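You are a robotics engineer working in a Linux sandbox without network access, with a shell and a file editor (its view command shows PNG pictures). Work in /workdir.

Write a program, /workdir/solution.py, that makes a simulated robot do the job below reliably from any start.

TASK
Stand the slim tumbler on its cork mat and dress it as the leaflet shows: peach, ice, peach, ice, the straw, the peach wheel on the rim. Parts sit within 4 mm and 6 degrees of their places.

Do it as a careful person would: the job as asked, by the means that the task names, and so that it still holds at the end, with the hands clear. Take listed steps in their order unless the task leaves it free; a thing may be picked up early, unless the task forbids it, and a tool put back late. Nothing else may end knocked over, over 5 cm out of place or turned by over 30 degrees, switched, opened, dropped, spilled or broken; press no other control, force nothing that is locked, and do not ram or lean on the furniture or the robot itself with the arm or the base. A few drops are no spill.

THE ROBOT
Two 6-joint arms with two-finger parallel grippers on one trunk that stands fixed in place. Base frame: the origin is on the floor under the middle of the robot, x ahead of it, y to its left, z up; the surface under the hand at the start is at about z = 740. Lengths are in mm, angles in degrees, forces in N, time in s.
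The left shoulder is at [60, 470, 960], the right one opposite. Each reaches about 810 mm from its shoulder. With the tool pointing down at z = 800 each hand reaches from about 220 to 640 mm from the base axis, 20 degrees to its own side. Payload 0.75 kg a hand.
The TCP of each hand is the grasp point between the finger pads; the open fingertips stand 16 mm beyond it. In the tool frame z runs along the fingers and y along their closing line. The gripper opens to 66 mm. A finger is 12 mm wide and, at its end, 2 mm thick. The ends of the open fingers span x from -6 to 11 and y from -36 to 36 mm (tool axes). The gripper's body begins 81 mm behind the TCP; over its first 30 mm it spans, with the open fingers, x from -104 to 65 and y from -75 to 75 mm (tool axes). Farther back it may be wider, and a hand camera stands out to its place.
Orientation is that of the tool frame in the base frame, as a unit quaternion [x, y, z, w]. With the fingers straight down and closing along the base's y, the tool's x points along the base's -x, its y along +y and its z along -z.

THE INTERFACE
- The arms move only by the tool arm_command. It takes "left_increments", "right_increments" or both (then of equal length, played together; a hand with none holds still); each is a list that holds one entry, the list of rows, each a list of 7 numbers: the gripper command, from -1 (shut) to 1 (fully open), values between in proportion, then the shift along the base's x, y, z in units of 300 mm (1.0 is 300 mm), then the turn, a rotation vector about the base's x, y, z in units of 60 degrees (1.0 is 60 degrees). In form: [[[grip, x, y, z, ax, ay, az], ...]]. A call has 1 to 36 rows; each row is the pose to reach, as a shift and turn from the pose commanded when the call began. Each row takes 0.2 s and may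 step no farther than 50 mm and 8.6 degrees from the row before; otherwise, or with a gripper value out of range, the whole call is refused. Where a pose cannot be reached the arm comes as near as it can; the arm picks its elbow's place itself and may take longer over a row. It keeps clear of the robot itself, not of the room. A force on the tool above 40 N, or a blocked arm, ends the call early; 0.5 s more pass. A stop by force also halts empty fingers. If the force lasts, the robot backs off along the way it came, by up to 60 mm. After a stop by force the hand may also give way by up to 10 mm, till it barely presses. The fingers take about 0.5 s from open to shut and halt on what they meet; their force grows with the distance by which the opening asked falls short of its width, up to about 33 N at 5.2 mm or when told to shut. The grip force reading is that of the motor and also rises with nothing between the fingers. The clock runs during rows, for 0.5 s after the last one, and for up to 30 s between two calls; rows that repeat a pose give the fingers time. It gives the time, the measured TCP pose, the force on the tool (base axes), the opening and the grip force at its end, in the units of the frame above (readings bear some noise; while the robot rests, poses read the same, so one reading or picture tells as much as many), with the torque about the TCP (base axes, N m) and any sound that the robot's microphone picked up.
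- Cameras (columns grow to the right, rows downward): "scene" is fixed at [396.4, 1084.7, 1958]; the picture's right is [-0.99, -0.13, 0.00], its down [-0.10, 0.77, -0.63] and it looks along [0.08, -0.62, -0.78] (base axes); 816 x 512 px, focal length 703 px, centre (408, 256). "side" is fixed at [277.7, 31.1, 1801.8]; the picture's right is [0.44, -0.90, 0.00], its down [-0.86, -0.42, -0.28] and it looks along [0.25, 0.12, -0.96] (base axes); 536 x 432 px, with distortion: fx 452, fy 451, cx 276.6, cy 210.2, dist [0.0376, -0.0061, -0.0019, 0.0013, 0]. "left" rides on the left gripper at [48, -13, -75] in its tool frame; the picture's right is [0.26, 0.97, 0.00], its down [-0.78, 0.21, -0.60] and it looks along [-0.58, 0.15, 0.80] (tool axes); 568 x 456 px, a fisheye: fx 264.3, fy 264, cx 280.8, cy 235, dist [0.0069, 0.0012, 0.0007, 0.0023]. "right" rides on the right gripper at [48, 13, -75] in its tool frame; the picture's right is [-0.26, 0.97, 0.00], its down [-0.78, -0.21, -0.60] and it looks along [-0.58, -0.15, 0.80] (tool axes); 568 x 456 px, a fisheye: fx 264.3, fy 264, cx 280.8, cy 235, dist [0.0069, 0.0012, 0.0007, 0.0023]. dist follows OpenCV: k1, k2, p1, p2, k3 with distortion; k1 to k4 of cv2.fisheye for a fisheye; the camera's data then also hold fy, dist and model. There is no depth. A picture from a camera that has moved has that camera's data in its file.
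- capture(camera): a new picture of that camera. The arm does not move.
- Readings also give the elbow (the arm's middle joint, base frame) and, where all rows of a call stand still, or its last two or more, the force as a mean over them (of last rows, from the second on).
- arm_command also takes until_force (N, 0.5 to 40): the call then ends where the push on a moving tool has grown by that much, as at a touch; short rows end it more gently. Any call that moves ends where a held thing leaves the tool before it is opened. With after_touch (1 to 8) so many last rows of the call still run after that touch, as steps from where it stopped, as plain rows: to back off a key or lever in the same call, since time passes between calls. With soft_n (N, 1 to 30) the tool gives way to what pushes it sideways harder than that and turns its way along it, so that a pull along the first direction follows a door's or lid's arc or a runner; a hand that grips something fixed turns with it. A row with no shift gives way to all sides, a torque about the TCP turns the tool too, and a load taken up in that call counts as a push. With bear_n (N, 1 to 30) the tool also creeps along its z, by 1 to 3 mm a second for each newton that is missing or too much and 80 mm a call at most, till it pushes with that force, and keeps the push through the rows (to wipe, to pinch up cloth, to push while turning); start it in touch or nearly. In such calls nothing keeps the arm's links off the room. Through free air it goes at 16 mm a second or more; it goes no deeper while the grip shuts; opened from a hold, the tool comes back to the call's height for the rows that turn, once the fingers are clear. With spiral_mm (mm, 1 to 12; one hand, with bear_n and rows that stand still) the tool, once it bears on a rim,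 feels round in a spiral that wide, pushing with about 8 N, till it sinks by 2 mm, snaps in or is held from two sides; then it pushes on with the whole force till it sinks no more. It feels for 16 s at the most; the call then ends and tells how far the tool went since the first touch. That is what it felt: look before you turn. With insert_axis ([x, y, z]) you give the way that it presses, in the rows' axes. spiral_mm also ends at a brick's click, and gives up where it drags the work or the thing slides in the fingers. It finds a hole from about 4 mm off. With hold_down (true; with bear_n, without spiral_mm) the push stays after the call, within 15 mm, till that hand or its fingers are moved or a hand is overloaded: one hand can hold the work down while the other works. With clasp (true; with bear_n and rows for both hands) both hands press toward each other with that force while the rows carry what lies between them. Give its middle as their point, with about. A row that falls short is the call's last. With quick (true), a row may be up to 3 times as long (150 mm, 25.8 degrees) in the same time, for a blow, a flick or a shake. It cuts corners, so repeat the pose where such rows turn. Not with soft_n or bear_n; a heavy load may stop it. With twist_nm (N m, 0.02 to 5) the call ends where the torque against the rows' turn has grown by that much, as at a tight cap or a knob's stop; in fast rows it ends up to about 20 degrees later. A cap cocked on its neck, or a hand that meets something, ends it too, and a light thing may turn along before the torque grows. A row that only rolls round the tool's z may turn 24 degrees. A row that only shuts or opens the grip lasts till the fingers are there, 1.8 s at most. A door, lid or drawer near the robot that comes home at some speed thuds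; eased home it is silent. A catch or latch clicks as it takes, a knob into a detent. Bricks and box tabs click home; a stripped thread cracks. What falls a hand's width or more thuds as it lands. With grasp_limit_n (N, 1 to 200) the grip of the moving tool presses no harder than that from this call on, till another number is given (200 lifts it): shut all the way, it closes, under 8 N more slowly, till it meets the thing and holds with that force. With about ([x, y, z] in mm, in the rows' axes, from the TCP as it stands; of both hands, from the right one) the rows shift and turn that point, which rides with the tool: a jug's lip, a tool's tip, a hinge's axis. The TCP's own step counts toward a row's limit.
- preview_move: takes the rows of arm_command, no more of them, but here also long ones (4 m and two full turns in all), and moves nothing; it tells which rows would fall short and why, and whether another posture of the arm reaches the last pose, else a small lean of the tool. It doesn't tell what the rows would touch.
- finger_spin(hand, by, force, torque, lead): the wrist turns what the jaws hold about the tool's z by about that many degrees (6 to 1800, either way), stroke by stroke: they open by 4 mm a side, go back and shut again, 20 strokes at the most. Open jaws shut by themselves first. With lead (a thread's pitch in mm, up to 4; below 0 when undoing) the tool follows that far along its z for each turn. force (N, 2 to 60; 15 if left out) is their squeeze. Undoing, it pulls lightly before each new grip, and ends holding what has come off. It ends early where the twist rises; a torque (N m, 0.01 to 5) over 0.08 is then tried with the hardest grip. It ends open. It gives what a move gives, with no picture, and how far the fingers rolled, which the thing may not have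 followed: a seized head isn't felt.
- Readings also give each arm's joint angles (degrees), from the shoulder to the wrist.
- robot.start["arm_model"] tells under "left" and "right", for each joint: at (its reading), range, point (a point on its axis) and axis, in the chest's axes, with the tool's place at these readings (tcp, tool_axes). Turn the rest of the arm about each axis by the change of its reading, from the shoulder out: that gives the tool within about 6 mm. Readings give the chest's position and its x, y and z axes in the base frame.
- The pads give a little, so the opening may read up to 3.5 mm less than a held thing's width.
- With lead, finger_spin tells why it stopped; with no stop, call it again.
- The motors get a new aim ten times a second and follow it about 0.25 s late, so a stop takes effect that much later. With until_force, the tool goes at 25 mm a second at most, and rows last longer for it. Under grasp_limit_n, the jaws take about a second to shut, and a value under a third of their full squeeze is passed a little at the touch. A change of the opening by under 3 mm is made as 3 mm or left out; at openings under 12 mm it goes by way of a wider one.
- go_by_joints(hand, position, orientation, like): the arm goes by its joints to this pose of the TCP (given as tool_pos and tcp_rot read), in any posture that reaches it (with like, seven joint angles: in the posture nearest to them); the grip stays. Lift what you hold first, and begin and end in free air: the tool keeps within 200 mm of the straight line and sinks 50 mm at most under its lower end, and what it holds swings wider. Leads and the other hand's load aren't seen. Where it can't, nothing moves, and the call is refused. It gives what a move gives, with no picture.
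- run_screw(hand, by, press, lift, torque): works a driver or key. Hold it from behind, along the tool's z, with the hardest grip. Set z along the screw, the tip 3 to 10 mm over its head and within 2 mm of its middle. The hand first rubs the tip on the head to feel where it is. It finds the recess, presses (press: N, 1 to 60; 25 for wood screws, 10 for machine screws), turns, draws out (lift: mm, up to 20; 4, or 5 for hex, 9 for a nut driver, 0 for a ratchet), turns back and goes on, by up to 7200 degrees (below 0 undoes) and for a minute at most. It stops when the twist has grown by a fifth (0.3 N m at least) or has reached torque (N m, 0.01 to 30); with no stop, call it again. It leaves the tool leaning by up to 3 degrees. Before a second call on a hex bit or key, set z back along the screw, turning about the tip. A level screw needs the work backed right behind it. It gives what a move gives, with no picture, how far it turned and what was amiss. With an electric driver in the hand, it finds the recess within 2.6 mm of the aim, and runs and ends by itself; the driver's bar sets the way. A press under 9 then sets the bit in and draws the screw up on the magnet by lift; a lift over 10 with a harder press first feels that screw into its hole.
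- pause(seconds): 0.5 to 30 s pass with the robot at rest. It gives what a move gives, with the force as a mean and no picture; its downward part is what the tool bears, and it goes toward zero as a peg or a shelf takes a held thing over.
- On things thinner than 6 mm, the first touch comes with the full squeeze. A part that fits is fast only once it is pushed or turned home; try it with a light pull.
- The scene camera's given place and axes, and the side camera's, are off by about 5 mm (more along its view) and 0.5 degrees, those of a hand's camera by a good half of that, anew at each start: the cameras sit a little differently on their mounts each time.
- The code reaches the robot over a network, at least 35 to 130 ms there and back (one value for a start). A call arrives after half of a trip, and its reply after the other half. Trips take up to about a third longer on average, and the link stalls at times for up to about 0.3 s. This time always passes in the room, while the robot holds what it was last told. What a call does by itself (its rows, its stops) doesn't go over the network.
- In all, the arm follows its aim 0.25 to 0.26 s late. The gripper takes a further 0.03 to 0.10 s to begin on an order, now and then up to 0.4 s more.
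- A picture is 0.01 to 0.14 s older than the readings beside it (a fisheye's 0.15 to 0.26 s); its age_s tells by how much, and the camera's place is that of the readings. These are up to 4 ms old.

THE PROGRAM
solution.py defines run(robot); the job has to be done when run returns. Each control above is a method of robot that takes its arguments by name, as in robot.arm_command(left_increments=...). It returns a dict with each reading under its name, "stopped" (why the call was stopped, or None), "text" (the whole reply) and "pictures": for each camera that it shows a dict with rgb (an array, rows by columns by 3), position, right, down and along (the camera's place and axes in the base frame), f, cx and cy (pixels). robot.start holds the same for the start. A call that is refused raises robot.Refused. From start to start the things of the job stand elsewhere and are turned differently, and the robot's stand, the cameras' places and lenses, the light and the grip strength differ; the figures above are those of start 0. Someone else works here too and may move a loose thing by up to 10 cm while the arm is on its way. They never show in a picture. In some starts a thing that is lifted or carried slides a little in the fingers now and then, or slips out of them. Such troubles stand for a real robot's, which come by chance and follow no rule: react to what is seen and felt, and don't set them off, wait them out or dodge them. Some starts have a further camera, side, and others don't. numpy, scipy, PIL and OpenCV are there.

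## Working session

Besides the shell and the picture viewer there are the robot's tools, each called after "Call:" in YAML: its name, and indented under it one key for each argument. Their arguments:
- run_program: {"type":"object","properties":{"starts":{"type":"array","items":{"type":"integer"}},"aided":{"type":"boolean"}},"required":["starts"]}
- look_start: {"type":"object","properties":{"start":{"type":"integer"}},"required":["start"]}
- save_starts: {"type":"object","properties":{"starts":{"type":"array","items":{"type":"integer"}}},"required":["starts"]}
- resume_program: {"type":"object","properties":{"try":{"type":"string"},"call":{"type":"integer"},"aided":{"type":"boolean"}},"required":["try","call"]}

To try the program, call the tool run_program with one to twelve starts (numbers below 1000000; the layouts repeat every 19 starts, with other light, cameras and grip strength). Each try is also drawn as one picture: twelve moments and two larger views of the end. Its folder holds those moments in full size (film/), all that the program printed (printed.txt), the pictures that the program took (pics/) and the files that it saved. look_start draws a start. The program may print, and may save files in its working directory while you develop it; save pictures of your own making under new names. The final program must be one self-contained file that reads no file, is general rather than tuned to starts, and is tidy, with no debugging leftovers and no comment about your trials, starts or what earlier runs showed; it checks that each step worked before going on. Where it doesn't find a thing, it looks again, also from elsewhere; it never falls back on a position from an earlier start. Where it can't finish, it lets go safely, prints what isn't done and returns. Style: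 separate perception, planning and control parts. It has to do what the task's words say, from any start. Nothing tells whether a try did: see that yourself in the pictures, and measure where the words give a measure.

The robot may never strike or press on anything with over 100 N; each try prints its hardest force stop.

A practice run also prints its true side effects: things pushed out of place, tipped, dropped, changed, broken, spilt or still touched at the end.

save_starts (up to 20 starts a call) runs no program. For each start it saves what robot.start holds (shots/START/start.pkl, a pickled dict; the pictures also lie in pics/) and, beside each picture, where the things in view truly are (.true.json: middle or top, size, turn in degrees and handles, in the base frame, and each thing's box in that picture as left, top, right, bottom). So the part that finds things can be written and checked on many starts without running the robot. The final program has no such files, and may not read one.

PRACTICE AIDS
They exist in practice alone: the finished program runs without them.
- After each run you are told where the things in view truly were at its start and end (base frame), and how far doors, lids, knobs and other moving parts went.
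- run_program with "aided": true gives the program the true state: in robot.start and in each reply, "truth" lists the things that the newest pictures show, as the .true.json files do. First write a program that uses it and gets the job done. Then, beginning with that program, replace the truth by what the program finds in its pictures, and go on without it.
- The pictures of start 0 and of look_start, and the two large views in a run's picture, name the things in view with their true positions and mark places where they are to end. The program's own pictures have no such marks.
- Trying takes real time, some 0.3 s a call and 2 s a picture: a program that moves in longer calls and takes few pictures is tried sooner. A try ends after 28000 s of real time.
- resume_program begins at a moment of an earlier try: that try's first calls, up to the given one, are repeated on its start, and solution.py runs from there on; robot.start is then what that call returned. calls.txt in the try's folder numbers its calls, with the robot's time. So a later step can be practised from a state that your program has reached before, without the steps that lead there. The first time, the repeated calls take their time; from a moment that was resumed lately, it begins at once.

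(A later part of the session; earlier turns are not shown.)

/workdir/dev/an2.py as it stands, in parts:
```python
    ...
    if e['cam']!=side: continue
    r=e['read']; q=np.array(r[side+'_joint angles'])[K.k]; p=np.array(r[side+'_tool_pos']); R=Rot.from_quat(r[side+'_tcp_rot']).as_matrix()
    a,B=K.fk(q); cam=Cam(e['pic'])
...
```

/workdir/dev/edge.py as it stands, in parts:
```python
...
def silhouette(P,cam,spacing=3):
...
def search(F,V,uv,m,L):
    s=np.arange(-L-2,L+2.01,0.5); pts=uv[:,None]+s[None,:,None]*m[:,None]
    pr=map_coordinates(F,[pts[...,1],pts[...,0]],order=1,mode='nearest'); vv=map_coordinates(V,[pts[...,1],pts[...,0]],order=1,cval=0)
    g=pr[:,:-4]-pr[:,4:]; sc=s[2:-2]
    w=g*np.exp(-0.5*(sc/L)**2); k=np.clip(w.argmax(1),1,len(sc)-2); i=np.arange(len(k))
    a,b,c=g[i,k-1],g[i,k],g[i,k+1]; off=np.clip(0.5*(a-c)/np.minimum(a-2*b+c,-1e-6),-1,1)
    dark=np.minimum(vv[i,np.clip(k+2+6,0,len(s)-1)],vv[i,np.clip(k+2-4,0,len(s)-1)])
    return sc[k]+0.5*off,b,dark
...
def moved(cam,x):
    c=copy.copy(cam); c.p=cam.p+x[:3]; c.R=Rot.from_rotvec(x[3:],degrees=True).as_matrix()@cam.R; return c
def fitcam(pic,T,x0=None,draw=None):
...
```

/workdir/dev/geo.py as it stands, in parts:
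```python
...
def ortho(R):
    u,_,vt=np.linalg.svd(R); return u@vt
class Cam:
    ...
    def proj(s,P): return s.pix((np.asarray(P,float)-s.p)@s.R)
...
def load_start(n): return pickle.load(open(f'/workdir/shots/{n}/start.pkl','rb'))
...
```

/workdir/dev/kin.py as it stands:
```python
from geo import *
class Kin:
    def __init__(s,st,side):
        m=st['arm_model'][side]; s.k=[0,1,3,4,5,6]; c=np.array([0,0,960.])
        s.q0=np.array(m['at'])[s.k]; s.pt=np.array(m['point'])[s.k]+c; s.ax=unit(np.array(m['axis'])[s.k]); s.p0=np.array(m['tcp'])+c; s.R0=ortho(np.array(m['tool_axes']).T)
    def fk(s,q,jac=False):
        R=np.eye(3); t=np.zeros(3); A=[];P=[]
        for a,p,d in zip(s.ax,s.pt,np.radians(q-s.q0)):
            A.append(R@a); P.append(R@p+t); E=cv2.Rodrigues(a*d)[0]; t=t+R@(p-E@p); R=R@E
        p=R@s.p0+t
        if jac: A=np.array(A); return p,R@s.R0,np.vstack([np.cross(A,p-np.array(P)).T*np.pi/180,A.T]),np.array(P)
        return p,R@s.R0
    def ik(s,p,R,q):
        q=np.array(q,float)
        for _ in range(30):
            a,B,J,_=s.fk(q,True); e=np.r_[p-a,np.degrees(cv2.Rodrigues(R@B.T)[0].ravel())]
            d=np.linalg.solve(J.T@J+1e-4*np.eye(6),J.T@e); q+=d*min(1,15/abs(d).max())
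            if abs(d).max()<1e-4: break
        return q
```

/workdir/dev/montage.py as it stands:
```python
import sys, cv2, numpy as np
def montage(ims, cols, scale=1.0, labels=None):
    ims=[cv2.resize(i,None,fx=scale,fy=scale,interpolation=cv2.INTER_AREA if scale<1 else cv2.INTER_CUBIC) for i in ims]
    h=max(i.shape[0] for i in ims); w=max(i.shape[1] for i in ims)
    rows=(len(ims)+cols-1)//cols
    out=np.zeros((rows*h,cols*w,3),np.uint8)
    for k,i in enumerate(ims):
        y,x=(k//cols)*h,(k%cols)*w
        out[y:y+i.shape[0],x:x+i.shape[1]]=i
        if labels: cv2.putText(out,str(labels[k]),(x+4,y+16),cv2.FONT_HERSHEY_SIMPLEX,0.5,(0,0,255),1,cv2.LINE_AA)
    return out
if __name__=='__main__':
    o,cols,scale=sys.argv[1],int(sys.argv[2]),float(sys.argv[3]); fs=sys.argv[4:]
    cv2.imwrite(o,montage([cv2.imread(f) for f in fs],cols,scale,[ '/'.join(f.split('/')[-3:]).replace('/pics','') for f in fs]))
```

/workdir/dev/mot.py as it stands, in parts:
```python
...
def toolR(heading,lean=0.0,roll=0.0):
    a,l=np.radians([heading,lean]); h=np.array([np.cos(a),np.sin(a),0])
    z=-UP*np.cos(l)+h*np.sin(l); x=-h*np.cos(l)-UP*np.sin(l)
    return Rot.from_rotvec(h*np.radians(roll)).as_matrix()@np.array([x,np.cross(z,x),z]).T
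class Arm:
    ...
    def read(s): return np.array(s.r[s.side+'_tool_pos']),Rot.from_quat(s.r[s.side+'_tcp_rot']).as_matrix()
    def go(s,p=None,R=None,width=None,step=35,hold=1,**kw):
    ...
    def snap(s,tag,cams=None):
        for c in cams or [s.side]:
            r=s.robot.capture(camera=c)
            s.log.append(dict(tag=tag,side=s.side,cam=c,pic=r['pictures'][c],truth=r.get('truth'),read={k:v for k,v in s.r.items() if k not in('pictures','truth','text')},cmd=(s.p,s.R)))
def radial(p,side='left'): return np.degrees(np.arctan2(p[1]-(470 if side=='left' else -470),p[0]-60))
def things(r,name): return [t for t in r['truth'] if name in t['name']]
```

View /workdir/tmp/a.png

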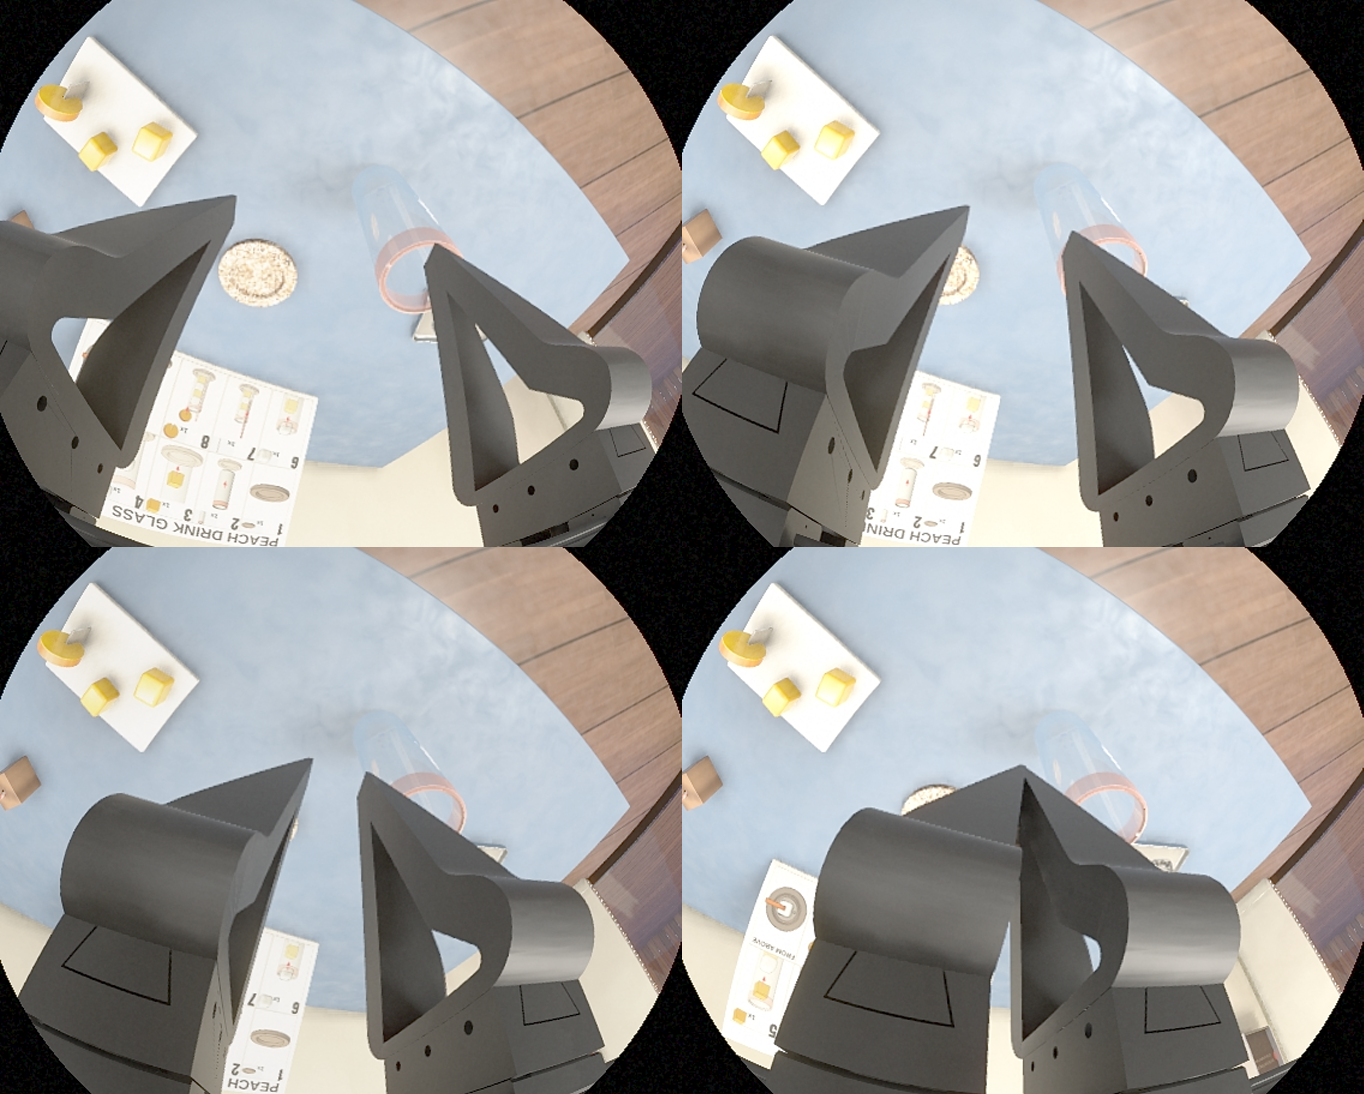

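```bash
cd /workdir; cat > dev/an3.py <<'E'
from edge import *
from montage import montage
np.set_printoptions(precision=2,suppress=True,linewidth=170)
def mount(side):
    st=load_start(0); 
    Ps=[];Rs=[]
    for n in range(19):
        st=load_start(n); m=st['arm_model'][side]; R=ortho(np.array(m['tool_axes']).T); c=Cam(st['pictures'][side])
        Ps.append((c.p-st[side+'_tool_pos'])@R); Rs.append(R.T@c.R)
    return np.mean(Ps,0),ortho(np.mean(Rs,0)),np.std(Ps,0)
MT={s:mount(s) for s in ['left','right']}
for s in MT: print(s,MT[s][0],MT[s][2],np.array2string(MT[s][1].T,precision=4))
data=[]
def add(n,side,rgb,w,pic):
    c=Cam(pic); c.p,c.R=MT[side][:2]; data.append(((n,side),c,rgb,w))
for n in range(19):
    st=load_start(n)
    for s in MT: add(n,s,st['pictures'][s]['rgb'],66,st['pictures'][s])
st=load_start(1)
for k,w in [(38,50),(43,33),(47,17)]:
    for s,o in [('left',0),('right',1)]: add(1,s,cv2.imread(f'runs/003_start1/pics/{k+o:03d}_{s}.png')[...,::-1].copy(),w,st['pictures'][s])
keys=sorted({d[0] for d in data})
def finger(g,w,s):
    xh,xl,t,XH,XL,T,dy,zt=g
    return np.array([[x,s*(w/2+dy+y),z] for z,xs,ys in [(zt,(xh,xl),(0,t)),(-30,(XH,XL),(0,T))] for x in xs for y in ys])
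g=np.array([7,-3,2,25,-8,14,0,16.]); X=np.zeros((len(keys),6))
for it,L in enumerate([14,10,7,5,3,3,2]):
    C=[]
    for key,c,rgb,w in data:
        F=-np.clip(cv2.GaussianBlur(rgb.max(2).astype(np.float32),(0,0),0.6),0,255)/255; cc=moved(c,X[keys.index(key)])
        for s in(-1,1):
            Q,uv,m,(a,b,f)=silhouette(finger(g,w,s),cc,2); d,gr,_=search(F,-F,uv,m,L); ok=(Q[:,2]>-14)&(gr>0.08)
            C.append((keys.index(key),c,w,s,a[ok],b[ok],f[ok,None],(uv+d[:,None]*m)[ok],m[ok]))
    def res(z,prior=True):
        g=z[:8]; X=z[8:].reshape(-1,6); o=[]
        for k,c,w,s,a,b,f,U,N in C:
            P=finger(g,w,s); o.append(((moved(c,X[k]).proj(P[a]*(1-f)+P[b]*f)-U)*N).sum(1))
        return np.r_[np.concatenate(o),(X/[6,6,6,.6,.6,.6]).ravel(),(g[7]-16)*10] if prior else o
    z=np.r_[g,X.ravel()]; n=len(res(z)); S=np.zeros((n,len(z)),bool); S[:,:8]=1; i=0
    for k,c,w,s,a,*_ in C: S[i:i+len(a),8+6*k:14+6*k]=1; i+=len(a)
    S[i:-1,8:]=np.eye(len(z)-8)
    for _ in range(3):
        from scipy.optimize._numdiff import approx_derivative
        J=approx_derivative(res,z,method='2-point',sparsity=S,abs_step=1e-4).toarray(); r=res(z); wt=1/(1+(r/max(.4,L/5))**2); wt[i:]=1
        z=z-np.linalg.solve((J.T*wt)@J+1e-6*np.eye(len(z)),(J.T*wt)@r)
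    g=z[:8]; X=z[8:].reshape(-1,6); print(L,g,np.median(abs(r[:i])))
print('mean',X.mean(0),'std',X.std(0)); print(X[:6])
D=[]
for key,c,rgb,w in [data[2],data[3],data[-4],data[-2]]:
    im=cv2.resize(rgb[...,::-1],None,fx=2.5,fy=2.5,interpolation=cv2.INTER_CUBIC)
    for s in(-1,1):
        for u in silhouette(finger(g,w,s),moved(c,X[keys.index(key)]))[1]: cv2.circle(im,tuple(((u+.3)*2.5).round().astype(int)),1,(0,255,0),-1)
    D.append(im[350:900,250:1150])
cv2.imwrite('tmp/a.png',montage(D,2,0.8))
E
python3 dev/an3.py
```

```text
left [ 48.07 -12.89 -73.95] [0.61 0.56 0.16] [[ 0.2565  0.9665  0.    ]
 [-0.7756  0.2058 -0.5968]
 [-0.5768  0.1531  0.8024]]
right [ 48.24  12.48 -74.58] [0.67 0.65 0.25] [[-0.2555  0.9668 -0.    ]
 [-0.7757 -0.205  -0.5968]
 [-0.577  -0.1525  0.8024]]
14 [  6.59  -3.73   1.79  16.94 -11.33  21.83   1.01  16.11] 0.22783077800026091
10 [  6.93  -3.31   1.37  19.04 -10.77  10.98   0.76  16.03] 0.14781411964029278
7 [  7.03  -3.19   1.34  18.82 -10.7   12.85   0.7   16.04] 0.1421773207513049
5 [  7.07  -3.14   1.36  18.7  -10.68  13.45   0.67  16.04] 0.13616697016366094
3 [  7.13  -3.05   1.33  18.73 -10.69  13.57   0.64  16.03] 0.1411777325008303
3 [  7.14  -3.03   1.34  18.72 -10.7   13.63   0.63  16.04] 0.13996436587622235
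2 [  7.22  -2.94   1.3   18.74 -10.73  13.81   0.6   16.03] 0.14679973886764286
mean [ 0.    0.04 -3.19 -0.05 -0.04  0.05] std [2.21 2.52 3.13 1.12 0.27 0.37]
[[ 0.66  2.58 -2.27  0.93  0.14  0.56]
 [-2.77 -2.06  3.5  -1.56 -0.13 -0.24]
 [-0.51  2.23 -2.73  0.52  0.57  0.15]
 [-2.97 -3.53 -3.56 -0.89 -0.04 -0.28]
 [ 1.36  4.6  -3.    1.06  0.13  0.13]
 [ 2.42 -0.1  -4.94 -1.3   0.19 -0.69]]
```

```bash
cd /workdir; python3 - <<'E'
s=open('dev/an3.py').read()
s=s.replace("xh,xl,t,XH,XL,T,dy,zt=g","xh,xl,t,XH,XL,T,dy,zt,dY=g").replace("(0,T))]","(dY,T))]").replace("g=np.array([7,-3,2,25,-8,14,0,16.])","g=np.array([7,-3,1.5,19,-10,14,0,16.,0])")
s=s.replace("z[:8]","z[:9]").replace("z[8:]","z[9:]").replace("S[:,:8]","S[:,:9]").replace("8+6*k:14+6*k","9+6*k:15+6*k").replace("S[i:-1,8:]=np.eye(len(z)-8)","S[i:-1,9:]=np.eye(len(z)-9)").replace("(g[7]-16)*10]","(g[7]-16)*0.01]")
s=s.replace("np.mean(Ps,0),ortho","np.array([48,-13 if side=='left' else 13,-75.]),ortho")
open('dev/an3.py','w').write(s)
E
python3 dev/an3.py | tail -9
```

```text
3 [  7.95  -1.94   1.7   17.26 -18.35  21.79  -0.03  16.36   4.45] 0.08399559630246904
2 [  7.95  -1.94   1.69  17.26 -18.35  21.79  -0.04  16.35   4.45] 0.08239064922320025
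mean [-0.   -0.17 -0.   -0.05  0.    0.05] std [2.45 1.77 3.08 0.16 0.15 0.2 ]
[[ 0.62  0.17  1.32 -0.34  0.13  0.07]
 [-2.86 -0.04  6.35 -0.22 -0.01  0.29]
 [ 0.17  1.21  0.95 -0.15  0.16  0.02]
 [-2.79 -2.14 -0.72  0.11 -0.04  0.06]
 [ 1.53  2.8   0.39  0.12  0.04 -0.24]
 [ 2.75  1.63 -1.9  -0.18  0.05 -0.29]]
```

View /workdir/tmp/a.png

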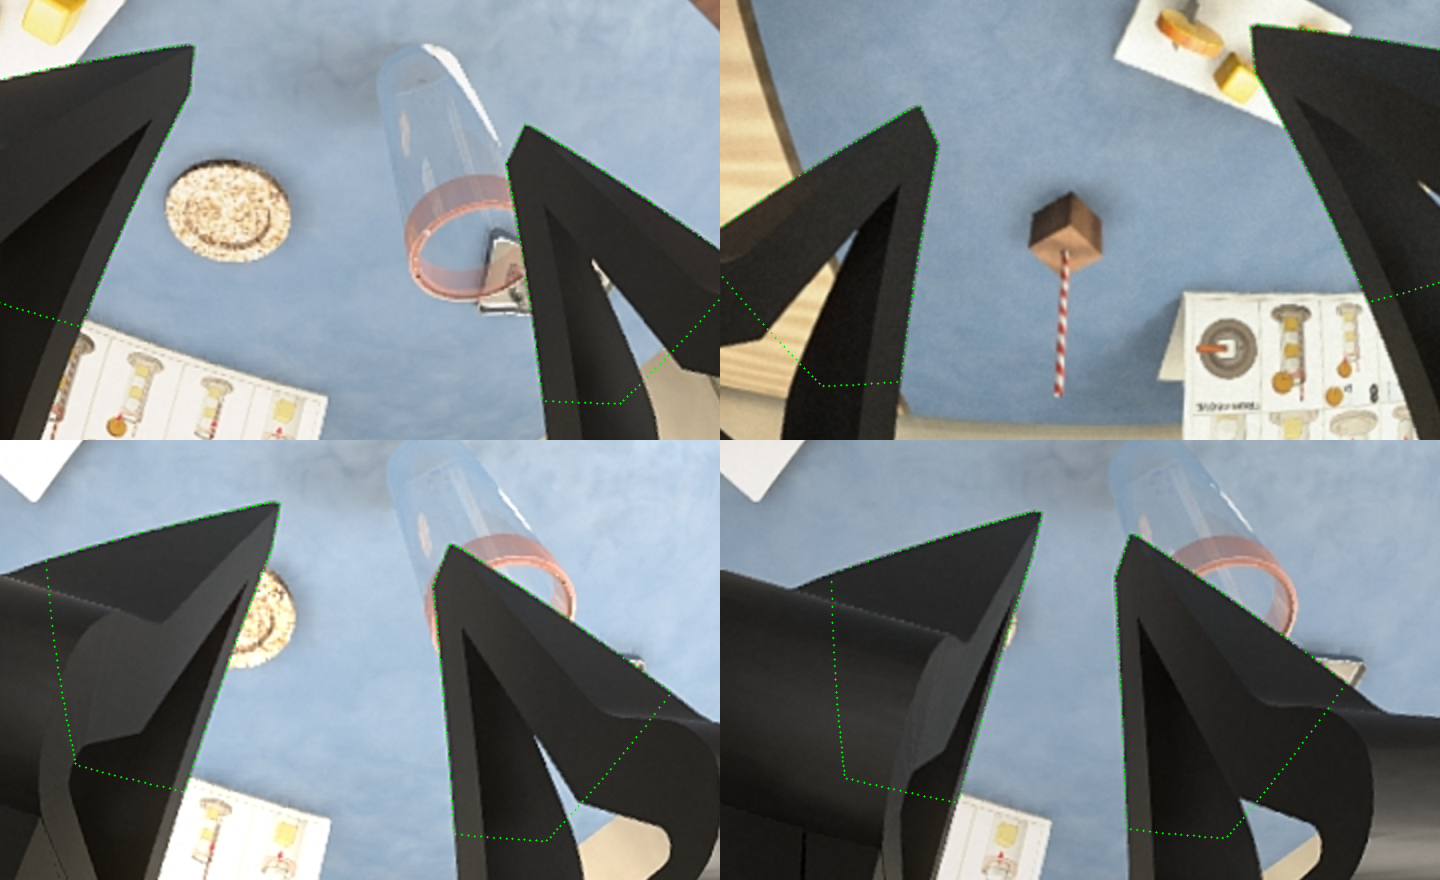

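```bash
cd /workdir; cat > solution.py <<'E'
import sys; sys.path.insert(0,'/workdir/dev')
from mot import *
from kin import Kin
def run(robot):
    log=[]; L=Arm(robot,'left',log); st=robot.start; K=Kin(st,'left')
    g=np.array(things(st,'tumbler')[0]['centre'])
    L.go(L.p+[0,0,10]); L.go([g[0],g[1],1010],toolR(radial(g)-15,20)); L.go([g[0],g[1],965],hold=3)
    q0=K.ik(L.p,L.R,K.q0)
    for j in range(6):
        for d in [0,.5,1,1.5,2,1.6,1.2,.8,.4,0,-.4,-.8,-1.2,-1.6,-2,-1.6,-1.2,-.8,-.4,0,.4]:
            q=q0.copy(); q[j]+=d; L.go(*K.fk(q),hold=2); L.snap((j,d))
    pickle.dump((st,log),open('log.pkl','wb'))
E
```

```text
(no output)
```

Call:
run_program:
  starts: [7]
  aided: true

```text
start 7: the program ran to its end; ended at 166 s after 255 calls; force stops 0; side effects: none; picture: runs/005_start7/film.png
truly, at the start (base frame, mm): rimmed cork mat middle [543.0, 218.0, 745.0], turned -120.0 degrees; slim sugared tumbler middle [612.0, 392.0, 820.0], turned -141.0 degrees; peach piece middle [388.0, 139.0, 764.0], turned -111.0 degrees; ice block middle [515.0, 537.0, 760.0], turned -92.0 degrees; peach piece middle [405.0, 74.0, 764.0], turned -131.0 degrees; ice block middle [504.0, 479.0, 760.0], turned -106.0 degrees; peach wheel middle [351.0, 37.0, 786.0], turned -123.0 degrees; striped straw middle [469.0, -64.0, 841.0], turned -137.0 degrees; garnish board middle [378.0, 79.0, 761.0], turned -123.0 degrees; wooden straw stand middle [469.0, -61.0, 765.0], turned -137.0 degrees; steel ice pan middle [512.0, 509.0, 746.0], turned -100.0 degrees
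truly, at the end (base frame, mm): rimmed cork mat middle [543.0, 218.0, 745.0], turned -120.0 degrees; slim sugared tumbler middle [612.0, 392.0, 820.0], turned -141.0 degrees; peach piece middle [388.0, 139.0, 764.0], turned -111.0 degrees; ice block middle [515.0, 537.0, 760.0], turned -92.0 degrees; peach piece middle [405.0, 74.0, 764.0], turned -131.0 degrees; ice block middle [504.0, 479.0, 760.0], turned -106.0 degrees; peach wheel middle [351.0, 37.0, 786.0], turned -123.0 degrees; striped straw middle [469.0, -64.0, 841.0], turned -137.0 degrees; garnish board middle [378.0, 79.0, 761.0], turned -123.0 degrees; steel ice pan middle [512.0, 509.0, 746.0], turned -100.0 degrees; wooden straw stand middle [469.0, -61.0, 765.0], turned -137.0 degrees; leaflet middle [863.0, 165.0, 873.0], turned -112.0 degrees
```

```bash
cd /workdir; cat > dev/an4.py <<'E'
from edge import *; from kin import *
import sys
np.set_printoptions(precision=2,suppress=True,linewidth=200)
st,log=pickle.load(open(sys.argv[1]+'/log.pkl','rb')); K=Kin(st,'left'); T=[t for t in st['truth'] if 'piece' not in t['name']]
x=None; rows=[]
for e in log:
    for _ in range(2 if x is None else 1): x,sd,inl,n,_m=fitcam(e['pic'],T,x)
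    cam=Cam(e['pic']); r=e['read']; p=np.array(r['left_tool_pos']); R=Rot.from_quat(r['left_tcp_rot']).as_matrix()
    qr=np.array(r['left_joint angles'])[K.k]; q=K.ik(p,R,qr); qc=K.ik(*e['cmd'],q)
    dp=x[:3]+Rot.from_rotvec(x[3:],degrees=True).apply(p-cam.p)-(p-cam.p)
    J=K.fk(q,True)[2]; tau=J[:3].T@np.array(r['left_force'])*180/np.pi/1000+J[3:].T@np.array(r['left_moment'])
    rows.append((e['tag'],q,qc,np.r_[dp,x[3:]],tau))
print(rows[0][1],sd)
for j in range(6):
    S=[r for r in rows if r[0][0]==j]; print('joint',j)
    print(' cmd ',np.array([r[0][1] for r in S])); print(' read',np.array([r[1][j]-rows[0][2][j] for r in S])); print(' tau ',np.array([r[4][j] for r in S]))
    E=np.array([r[3]-rows[0][3] for r in S]); print(' true-read range',np.ptp(E,axis=0),'std',E.std(0)); k=3+np.argmax(np.ptp(E,axis=0)[3:]); print(' rot',k,E[:,k])
E
python3 dev/an4.py runs/005_start7
```

```text
[  5.71  28.44  69.74   6.77  63.01 -19.12] [0.28 0.24 0.21 0.09 0.11 0.09]
joint 0
 cmd  [ 0.   0.5  1.   1.5  2.   1.6  1.2  0.8  0.4  0.  -0.4 -0.8 -1.2 -1.6 -2.  -1.6 -1.2 -0.8 -0.4  0.   0.4]
 read [-0.27  0.09  0.6   1.16  1.62  1.51  1.09  0.73  0.27 -0.12 -0.55 -0.84 -1.43 -1.87 -2.28 -2.06 -1.69 -1.33 -0.93 -0.52 -0.22]
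 tau  [-0.41 -0.01  0.03 -0.35  0.28  0.73  0.33  0.11  0.43  0.67 -0.4   1.24  0.35  0.11  0.78 -0.04  0.19 -0.17 -0.19 -0.17  0.18]
 true-read range [1.63 1.54 0.51 0.49 1.34 1.  ] std [0.31 0.41 0.15 0.1  0.27 0.21]
 rot 4 [ 0.    0.    0.07  0.06 -1.13  0.04  0.02  0.06  0.07 -0.09  0.09  0.08  0.17  0.18  0.17  0.21  0.16  0.16  0.15  0.11  0.08]
joint 1
 cmd  [ 0.   0.5  1.   1.5  2.   1.6  1.2  0.8  0.4  0.  -0.4 -0.8 -1.2 -1.6 -2.  -1.6 -1.2 -0.8 -0.4  0.   0.4]
 read [ 0.37  0.69  0.98  1.56  2.09  2.06  2.08  2.09  2.08  1.71  1.12  1.12  0.31 -0.23 -0.33 -0.41 -0.44 -0.46 -0.4  -0.24  0.17]
 tau  [-0.76  0.29 -1.25 -0.9  -0.01  0.92  1.29  1.12  1.09  0.8  -0.26  2.81 -0.67  1.57  0.82 -0.51  1.12 -0.06  0.97 -0.19 -0.78]
 true-read range [1.84 0.6  1.04 0.57 1.56 1.28] std [0.46 0.16 0.31 0.15 0.42 0.33]
 rot 4 [-0.01  0.03  0.12  0.11  0.11  0.13  0.14  0.12  0.12  0.13  0.09  0.12  0.1   0.02 -0.03 -1.42 -1.23 -0.2   0.06  0.09  0.08]
joint 2
 cmd  [ 0.   0.5  1.   1.5  2.   1.6  1.2  0.8  0.4  0.  -0.4 -0.8 -1.2 -1.6 -2.  -1.6 -1.2 -0.8 -0.4  0.   0.4]
 read [ 0.18  0.14  1.07  1.82  2.4   1.95  1.51  1.35  0.96  0.28  0.3  -0.38 -1.06 -1.42 -1.6  -1.35 -1.46 -0.96 -0.11  0.25  0.68]
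 tau  [-1.18  1.41 -1.98 -1.89 -2.25 -0.09 -1.05  2.74 -0.09  1.96  1.52  3.49 -1.08  3.99  1.39  1.91 -0.47 -1.61 -1.05 -1.33 -2.4 ]
 true-read range [1.35 0.74 1.19 0.47 1.39 1.05] std [0.47 0.16 0.36 0.17 0.51 0.37]
 rot 4 [ 0.12  0.16  0.15  0.15  0.21  0.17  0.16  0.14  0.14  0.16  0.11 -1.12 -0.96 -0.64 -0.79 -0.86 -0.98 -1.18 -0.19  0.08  0.15]
joint 3
 cmd  [ 0.   0.5  1.   1.5  2.   1.6  1.2  0.8  0.4  0.  -0.4 -0.8 -1.2 -1.6 -2.  -1.6 -1.2 -0.8 -0.4  0.   0.4]
 read [ 0.8   1.17  1.64  2.01  2.53  2.53  2.35  1.95  1.58  1.24  0.72  0.5  -0.13 -0.34 -0.84 -0.83 -0.36 -0.01  0.35  0.86  1.49]
 tau  [-0.11 -0.28 -0.15 -0.26 -0.2  -0.14  0.17  0.12  0.14  0.12 -0.02  0.02  0.11  0.18  0.02  0.05 -0.23 -0.14 -0.05 -0.19 -0.14]
 true-read range [1.1  0.79 0.43 0.46 1.32 1.03] std [0.23 0.18 0.13 0.09 0.26 0.21]
 rot 4 [ 0.13  0.09  0.09  0.1   0.07  0.08  0.03  0.1   0.07  0.08  0.19  0.11  0.09  0.05  0.1  -1.13  0.1   0.01  0.1   0.09  0.11]
joint 4
 cmd  [ 0.   0.5  1.   1.5  2.   1.6  1.2  0.8  0.4  0.  -0.4 -0.8 -1.2 -1.6 -2.  -1.6 -1.2 -0.8 -0.4  0.   0.4]
 read [-0.11 -0.01  0.78  1.69  1.92  1.93  1.46  1.48  0.93  0.73  0.52 -0.2  -0.89 -0.86 -1.4  -1.39 -1.44 -0.75 -0.49  0.1   0.52]
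 tau  [-1.05 -1.03 -0.16  1.74  0.33  0.66  0.57  0.26  1.83  1.6   1.28 -0.57 -0.47  1.22  0.96  0.53 -0.41 -0.04 -0.66  0.5   0.02]
 true-read range [1.53 0.54 0.66 0.47 1.38 1.1 ] std [0.53 0.11 0.17 0.18 0.54 0.44]
 rot 4 [ 0.09  0.12  0.14  0.16  0.18  0.18  0.13  0.14  0.15  0.13  0.13 -0.09 -0.9  -0.84 -0.89 -1.16 -1.11 -1.2  -1.03  0.09  0.11]
joint 5
 cmd  [ 0.   0.5  1.   1.5  2.   1.6  1.2  0.8  0.4  0.  -0.4 -0.8 -1.2 -1.6 -2.  -1.6 -1.2 -0.8 -0.4  0.   0.4]
 read [-0.7  -0.09  0.4   0.5   1.1   0.96  0.26  0.27 -0.08 -0.41 -0.7  -1.26 -1.51 -2.27 -2.27 -2.27 -1.85 -1.85 -1.24 -0.69 -0.12]
 tau  [-0.02 -0.03 -0.03  0.02 -0.01 -0.04 -0.03 -0.03  0.03  0.09  0.04 -0.04  0.07  0.05  0.03  0.06  0.03 -0.   -0.01  0.01 -0.  ]
 true-read range [1.2  0.46 0.64 0.5  1.32 1.14] std [0.36 0.15 0.17 0.16 0.44 0.37]
 rot 4 [ 0.13  0.12  0.14  0.13  0.11  0.14  0.1   0.09  0.13  0.1   0.09  0.08  0.07 -1.17 -1.16 -1.11 -0.06 -0.16  0.06  0.1   0.09]
```

```bash
cd /workdir; cat > dev/an5.py <<'E'
from kin import *
import sys
np.set_printoptions(precision=2,suppress=True,linewidth=200)
st,log=pickle.load(open(sys.argv[1]+'/log.pkl','rb')); K=Kin(st,'left')
for e in log[:64]:
    r=e['read']; p=np.array(r['left_tool_pos']); R=Rot.from_quat(r['left_tcp_rot']).as_matrix(); c=Cam(e['pic'])
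    qr=np.array(r['left_joint angles'])[K.k]; q=K.ik(p,R,qr); qc=K.ik(*e['cmd'],q)
    print(e['tag'],r['t'],q-qc,p-e['cmd'][0],(c.p-p)@R,r['left_force'])
E
python3 dev/an5.py runs/005_start7 | sed -n '1,12p;22,64p'
```

```text
(0, 0) 6.3 [-0.27  0.07 -0.12  0.3   0.23 -0.02] [ 0.   1.7 -0.1] [ 47.75 -12.53 -73.48] [0.3, 0.7, 3.8]
(0, 0.5) 7.6 [-0.41  0.13  0.33  0.83 -0.11 -0.6 ] [-0.6   1.51 -2.9 ] [ 47.77 -12.5  -73.63] [-2.9, 0.5, 1.5]
(0, 1) 8.9 [-0.4   0.07  0.44  0.85 -0.17 -0.56] [-0.85  1.42 -3.  ] [ 47.66 -12.77 -73.7 ] [-3.1, 0.5, -0.3]
(0, 1.5) 10.2 [-0.34  0.07  0.43  0.74 -0.2  -0.45] [-0.77  1.22 -2.9 ] [ 47.88 -12.58 -73.38] [-3.9, 1.3, -0.4]
(0, 2) 11.4 [-0.38  0.06  0.47  0.79 -0.12 -0.58] [-1.14  1.42 -3.1 ] [ 47.59 -12.5  -73.58] [-6.8, 0.6, -1.5]
(0, 1.6) 12.8 [-0.09  0.07  0.45  0.83 -0.1  -0.71] [-1.61 -1.42 -3.1 ] [ 47.45 -12.64 -73.43] [-5.7, -0.5, -1.4]
(0, 1.2) 14.1 [-0.11  0.08  0.46  0.89  0.03 -0.78] [-2.05 -1.46 -3.4 ] [ 47.49 -12.75 -73.9 ] [-7.7, 0.6, -2.0]
(0, 0.8) 15.3 [-0.07  0.17  0.06  0.8   0.45 -0.72] [-1.86 -1.7  -2.2 ] [ 47.81 -12.57 -73.87] [-12.2, 1.7, -2.9]
(0, 0.4) 16.6 [-0.13  0.08  0.19  0.79  0.2  -0.72] [-1.44 -1.05 -1.9 ] [ 47.15 -12.68 -73.47] [-6.9, 0.2, -2.3]
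(0, 0) 17.9 [-0.12  0.19  0.02  0.73  0.28 -0.72] [-1. -1. -2.] [ 47.56 -12.79 -73.79] [-5.4, -0.5, -0.1]
(0, -0.4) 19.2 [-0.15  0.17  0.09  0.81  0.23 -0.73] [-1.13 -0.96 -2.2 ] [ 47.51 -12.38 -73.78] [3.3, 0.4, 2.0]
(0, -0.8) 20.4 [-0.04  0.18  0.09  0.72  0.23 -0.61] [-1.24 -1.81 -2.3 ] [ 47.8  -12.36 -73.64] [-4.7, -1.6, 0.0]
(1, 0) 33.1 [-0.29  0.37 -0.07  0.89  0.21 -0.72] [-0.2  0.1 -3. ] [ 47.73 -12.72 -73.65] [0.2, -0.4, 1.2]
(1, 0.5) 34.4 [-0.28  0.19 -0.11  0.85  0.26 -0.71] [-0.22  0.1  -1.14] [ 47.83 -12.68 -73.45] [-7.3, 0.0, -1.0]
(1, 1) 35.6 [-0.29 -0.02  0.07  0.96  0.06 -0.77] [-0.3  -0.1   0.12] [ 47.52 -12.64 -73.56] [-2.4, -0.4, 2.7]
(1, 1.5) 36.9 [-0.31  0.06 -0.03  1.02  0.04 -0.71] [ 0.16 -0.11 -0.11] [ 47.74 -12.66 -73.67] [-5.0, 0.6, 1.5]
(1, 2) 38.2 [-0.29  0.09  0.01  0.96  0.15 -0.8 ] [-0.44 -0.12 -0.75] [ 47.66 -12.67 -73.83] [-7.2, 1.4, -0.2]
(1, 1.6) 39.4 [-0.28  0.46 -0.    0.92  0.32 -0.74] [-1.02 -0.11 -4.44] [ 47.52 -12.42 -73.62] [-9.1, 1.0, -1.8]
(1, 1.2) 40.7 [-0.31  0.88 -0.08  1.04  0.52 -0.8 ] [-1.38 -0.1  -8.13] [ 47.5  -12.41 -73.48] [-5.2, 0.8, -2.6]
(1, 0.8) 42.0 [-0.3   1.29 -0.16  1.03  0.59 -0.78] [ -1.32  -0.2  -11.72] [ 47.58 -12.44 -73.51] [3.6, 0.6, -2.3]
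(1, 0.4) 43.3 [-0.31  1.68 -0.18  1.03  0.49 -0.67] [ -0.92  -0.2  -15.31] [ 47.87 -12.82 -73.73] [7.1, -1.0, -2.2]
(1, 0) 44.5 [-0.28  1.71 -0.1   0.87  0.17 -0.73] [ -0.1  -0.  -15.9] [ 47.55 -12.73 -73.52] [16.2, -0.6, -1.3]
(1, -0.4) 45.8 [-0.23  1.52  0.08  0.89 -0.01 -0.47] [ -0.15  -0.51 -14.89] [ 47.87 -12.87 -73.74] [16.4, -1.0, 0.8]
(1, -0.8) 47.2 [-0.21  1.92 -0.03  0.83  0.45 -0.49] [ -1.18  -0.51 -18.68] [ 47.72 -12.76 -73.87] [5.0, -1.6, -5.6]
(1, -1.2) 48.4 [-0.21  1.51 -0.11  0.89  0.52 -0.36] [ -0.97  -0.72 -14.27] [ 47.65 -12.71 -73.52] [16.8, -1.7, 1.8]
(1, -1.6) 49.7 [-0.18  1.37  0.01  0.85  0.23 -0.34] [ -0.45  -0.84 -13.35] [ 47.83 -12.67 -73.54] [6.7, -1.0, -3.2]
(1, -2) 51.0 [-0.17  1.67 -0.13  0.85  0.48 -0.41] [ -0.59  -0.95 -15.64] [ 47.93 -12.64 -73.68] [12.2, -1.2, -1.4]
(1, -1.6) 52.2 [-0.18  1.19  0.03  0.9   0.04 -0.38] [  0.05  -1.04 -11.45] [ 47.87 -12.55 -73.5 ] [13.8, -2.6, 1.7]
(1, -1.2) 53.5 [-0.18  0.76  0.17  0.91 -0.07 -0.39] [-0.27 -1.02 -8.07] [ 47.87 -12.55 -73.5 ] [-2.1, -0.8, -2.5]
(1, -0.8) 54.8 [-0.19  0.34  0.28  0.9  -0.04 -0.41] [-0.88 -0.81 -4.68] [ 47.89 -12.72 -73.25] [-1.4, -0.1, -0.4]
(1, -0.4) 56.1 [-0.17  0.    0.17  0.84  0.37 -0.43] [-1.85 -0.81 -1.19] [ 47.79 -12.78 -72.95] [-10.9, 0.4, -2.3]
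(1, 0) 57.4 [-0.16 -0.24  0.32  0.82  0.15 -0.33] [-1.8 -0.8  0.4] [ 47.63 -12.48 -73.7 ] [-6.6, 1.2, 0.8]
(1, 0.4) 58.6 [-0.18 -0.23  0.28  0.93  0.15 -0.4 ] [-1.62 -1.    0.69] [ 47.66 -12.7  -73.8 ] [-5.5, 0.5, 1.3]
(2, 0) 59.9 [-0.17  0.18  0.18  0.92  0.23 -0.38] [-1.5 -1.1 -2.8] [ 47.61 -12.57 -73.78] [1.9, 0.3, 2.8]
(2, 0.5) 61.2 [-0.15  0.23 -0.36  0.86  0.46 -0.3 ] [-0.08 -1.31 -0.15] [ 47.84 -12.55 -73.54] [-7.1, 0.7, -0.1]
(2, 1) 62.5 [-0.21  0.26  0.07  0.99  0.12 -0.57] [-0.64 -1.03 -2.71] [ 47.72 -12.77 -73.59] [4.0, -1.0, 3.6]
(2, 1.5) 63.8 [-0.22  0.18  0.32  0.97 -0.22 -0.53] [-0.57 -0.74 -3.1 ] [ 47.24 -12.51 -73.63] [3.7, -1.1, 2.3]
(2, 2) 65.1 [-0.19  0.28  0.4   0.87 -0.1  -0.47] [-1.37 -0.66 -4.7 ] [ 47.63 -12.62 -73.58] [6.0, -0.2, 2.4]
(2, 1.6) 66.3 [-0.19  0.24  0.35  0.85  0.27 -0.42] [-2.35 -0.59 -4.48] [ 47.58 -12.63 -73.7 ] [-0.5, -0.9, 1.1]
(2, 1.2) 67.6 [-0.24  0.25  0.31  1.1   0.05 -0.68] [-1.42 -0.91 -3.97] [ 47.64 -12.82 -73.56] [1.7, -0.7, 2.4]
(2, 0.8) 69.0 [-0.25  0.21  0.55  1.11  0.14 -0.67] [-2.66 -0.74 -5.17] [ 47.38 -12.85 -73.61] [-9.2, 0.4, -2.2]
(2, 0.4) 70.3 [-0.21  0.25  0.56  0.92 -0.13 -0.59] [-1.79 -0.57 -5.48] [ 47.78 -12.78 -73.86] [-0.6, -0.4, 0.8]
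(2, 0) 71.6 [-0.26  0.26  0.28  1.04  0.57 -0.7 ] [-2.9 -0.5 -4.5] [ 47.61 -12.9  -73.38] [-7.3, 0.5, -0.3]
(2, -0.4) 72.8 [-0.2   0.24  0.7   0.96  0.19 -0.66] [-3.39 -0.73 -6.63] [ 47.79 -12.28 -73.49] [-5.5, 1.0, 0.1]
(2, -0.8) 74.1 [-0.25  0.21  0.42  1.05  0.21 -0.73] [-2.27 -0.57 -4.58] [ 47.48 -12.84 -73.54] [-10.3, 1.8, -3.3]
(2, -1.2) 75.4 [-0.25  0.33  0.14  1.13  0.09 -0.74] [-0.73 -1.   -3.74] [ 47.8  -12.92 -73.74] [1.6, -0.8, 2.6]
(2, -1.6) 76.7 [-0.25  0.25  0.18  1.14  0.3  -0.71] [-1.57 -0.94 -3.5 ] [ 47.65 -12.73 -73.45] [-13.4, 1.0, -3.5]
(2, -2) 77.9 [-0.26  0.27  0.4   0.77  0.3  -0.59] [-2.29  0.32 -5.28] [ 47.47 -12.61 -73.52] [-4.9, 0.8, -0.3]
(2, -1.6) 79.2 [-0.25  0.27  0.25  0.84 -0.19 -0.68] [-0.17 -0.04 -3.7 ] [ 47.5  -12.74 -73.86] [-8.2, 2.3, -0.8]
(2, -1.2) 80.5 [-0.23  0.32 -0.26  0.76  0.22 -0.57] [ 0.47 -0.2  -1.44] [ 47.66 -12.59 -73.66] [-1.4, -0.1, 1.5]
(2, -0.8) 81.8 [-0.19  0.39 -0.16  0.68  0.22 -0.53] [ 0.03 -0.27 -2.78] [ 47.88 -12.61 -74.02] [3.8, -0.2, 2.4]
(2, -0.4) 83.0 [-0.21  0.28  0.29  0.76  0.07 -0.6 ] [-1.29 -0.13 -4.43] [ 47.4  -12.37 -73.61] [2.9, -0.3, 0.8]
(2, 0) 84.3 [-0.23  0.36  0.25  0.74 -0.02 -0.64] [-0.8 -0.  -4.8] [ 47.54 -12.82 -73.64] [4.6, 0.9, 0.5]
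(2, 0.4) 85.6 [-0.2   0.34  0.28  0.69 -0.07 -0.6 ] [-0.79 -0.07 -4.68] [ 47.59 -12.63 -73.51] [7.7, -0.8, 2.3]
(3, 0) 86.8 [-0.23  0.35  0.56  0.8   0.16 -0.64] [-2.7 -0.  -6.8] [ 47.66 -12.56 -73.5 ] [-9.3, 0.6, -3.5]
```

```bash
cd /workdir; cat > dev/an6.py <<'E'
from edge import *
np.set_printoptions(precision=0,suppress=True,linewidth=220)
REF=np.array([110,140,175.])
def table(rgb):
    f=rgb[::3,::3].reshape(-1,3).astype(float); m=(f[:,2]>1.15*f[:,0]+4)&(f[:,2]>f[:,1])&(f[:,2]>70)&(f[:,1]>1.05*f[:,0]); return np.median(f[m],0),m.mean()
for c in ['scene','left','right']:
  for n in range(0,19,1 if c=='scene' else 2):
    st=load_start(n); rgb=st['pictures'][c]['rgb']; t,fr=table(rgb); f=rgb*(REF/t); o=[]
    T=json.load(open(f'shots/{n}/pics/000_{c}.true.json'))['things']
    for name in ['board','mat','stand','piece']:
        b=[x['box'] for x in T if name in x['name'] and 'box' in x]
        if not b: o.append('-'); continue
        l,u,r,d=b[0]; w,h=(r-l)//4,(d-u)//4; o.append(str(np.median(f[u+h:d-h+1,l+w:r-w+1].reshape(-1,3),0)))
    print(c,n,t,f'{fr:.2f}',*o)
E
python3 dev/an6.py
```

```text
scene 0 [135. 151. 166.] 0.31 [208. 232. 236.] [193. 184. 163.] - [208. 226. 125.]
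scene 1 [105. 119. 132.] 0.35 [198. 206. 188.] [201. 188. 166.] [108.  84.  64.] [200. 159.  30.]
scene 2 [149. 174. 205.] 0.35 [168. 150.  95.] [185. 181. 163.] - [168. 150.  70.]
scene 3 [138. 155. 178.] 0.40 [202. 222. 212.] [191. 189. 175.] [96. 78. 62.] [198. 166.  49.]
scene 4 [112. 130. 144.] 0.38 [228. 237. 218.] [201. 194. 176.] [100.  80.  61.] [223. 193.  59.]
scene 5 [104. 115. 125.] 0.06 [221. 222. 202.] [209. 197. 171.] [146. 125. 109.] [236. 204.  31.]
scene 6 [133. 152. 170.] 0.34 [194. 201. 188.] [194. 183. 163.] [98. 77. 61.] [175. 138.  26.]
scene 7 [111. 134. 164.] 0.38 [215. 218. 195.] [200. 188. 168.] [96. 75. 59.] [196. 158.   9.]
scene 8 [127. 146. 176.] 0.36 [214. 230. 218.] [202. 197. 176.] [100.  79.  62.] [206. 177.  44.]
scene 9 [ 77.  89. 103.] 0.35 [193. 190. 170.] [189. 171. 155.] [114.  88.  63.] [169. 129.   0.]
scene 10 [103. 122. 147.] 0.34 [194. 199. 189.] [200. 187. 167.] [60. 53. 49.] [172. 138.  18.]
scene 11 [108. 132. 154.] 0.39 [211. 216. 200.] [201. 188. 168.] [109.  85.  65.] [199. 157.  26.]
scene 12 [108. 122. 139.] 0.31 [220. 228. 204.] [201. 192. 167.] [33. 34. 37.] [163. 132.   9.]
scene 13 [101. 122. 140.] 0.23 [210. 215. 186.] [201. 188. 165.] [105.  83.  62.] [174. 143.  36.]
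scene 14 [110. 126. 142.] 0.23 [216. 230. 216.] [193. 176. 157.] [133. 110.  93.] [204. 173.  52.]
scene 15 [125. 142. 160.] 0.34 [216. 229. 218.] [191. 181. 162.] [100.  80.  62.] [205. 177.  45.]
scene 16 [131. 149. 182.] 0.38 [205. 213. 190.] [196. 189. 168.] [106.  85.  65.] [185. 152.  16.]
scene 17 [134. 149. 171.] 0.52 [191. 207. 203.] [184. 181. 165.] [144. 121. 103.] [202. 206.  85.]
scene 18 [ 98. 110. 120.] 0.31 [192. 191. 163.] [195. 188. 165.] [113.  88.  64.] [163. 132.   4.]
left 0 [167. 192. 210.] 0.13 [95. 74. 63.] - - -
left 2 [143. 168. 197.] 0.41 [104. 117. 141.] [43. 48. 52.] - [177. 151.  64.]
left 4 [154. 166. 183.] 0.03 [182. 214. 239.] [182. 195. 176.] - [182. 214. 189.]
left 6 [164. 183. 202.] 0.37 [169. 188. 184.] [166. 169. 156.] [63. 57. 49.] [171. 190. 146.]
left 8 [155. 173. 201.] 0.32 [180. 205. 219.] [177. 181. 166.] [104.  87.  73.] [179. 181.  98.]
left 10 [158. 180. 210.] 0.35 [173. 183. 174.] [41. 46. 50.] [101.  84.  68.] [176. 174.  78.]
left 12 [155. 169. 189.] 0.37 [nan nan nan] [154. 155. 139.] [89. 75. 61.] [169. 191. 146.]
left 14 [179. 193. 212.] 0.08 [156. 184. 202.] [157. 181. 170.] [110.  90.  71.] [157. 184. 184.]
left 16 [180. 201. 231.] 0.33 [156. 177. 188.] [156. 167. 163.] [98. 81. 66.] [156. 176. 137.]
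left 18 [nan nan nan] 0.00 [nan nan nan] [nan nan nan] [nan nan nan] [nan nan nan]
right 0 [153. 173. 197.] 0.32 [172. 188. 192.] - - [176. 195. 163.]
right 2 [114. 136. 161.] 0.31 [207. 210. 204.] [104. 109. 109.] - [173. 164.  83.]
right 4 [126. 146. 167.] 0.42 [128. 126. 100.] - [119.  99.  84.] [182. 156.  80.]
right 6 [167. 187. 206.] 0.30 [167. 190. 207.] [87. 92. 97.] [151. 139. 131.] [167. 188. 118.]
right 8 [160. 176. 204.] 0.39 [171. 178. 174.] - [140. 125. 115.] [152. 148. 107.]
right 10 [142. 167. 198.] 0.37 [196. 209. 209.] - [140. 121. 107.] [197. 195.  59.]
right 12 [125. 135. 150.] 0.11 [214. 240. 246.] - [139. 121. 106.] [220. 231. 120.]
right 14 [145. 158. 175.] 0.11 [184. 189. 184.] [180. 181. 167.] [112.  89.  69.] [193. 206. 134.]
right 16 [153. 177. 208.] 0.32 [173. 191. 196.] - [137. 119. 108.] [174. 188. 122.]
right 18 [101. 129. 140.] 0.00 [100.  86.  84.] [278. 272. 267.] [273. 195. 166.] -
numpy/_core/fromnumeric.py:3860: RuntimeWarning: Mean of empty slice.
  return _methods._mean(a, axis=axis, dtype=dtype,
numpy/_core/_methods.py:136: RuntimeWarning: invalid value encountered in divide
  ret = um.true_divide(
```

```bash
cd /workdir; python3 dev/montage.py tmp/m1.png 4 0.7 shots/{18,4,14,16}/pics/000_left.png shots/{18,12,7,9}/pics/000_right.png shots/{13,9,3,17}/pics/000_left.png
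```

```text
(no output)
```

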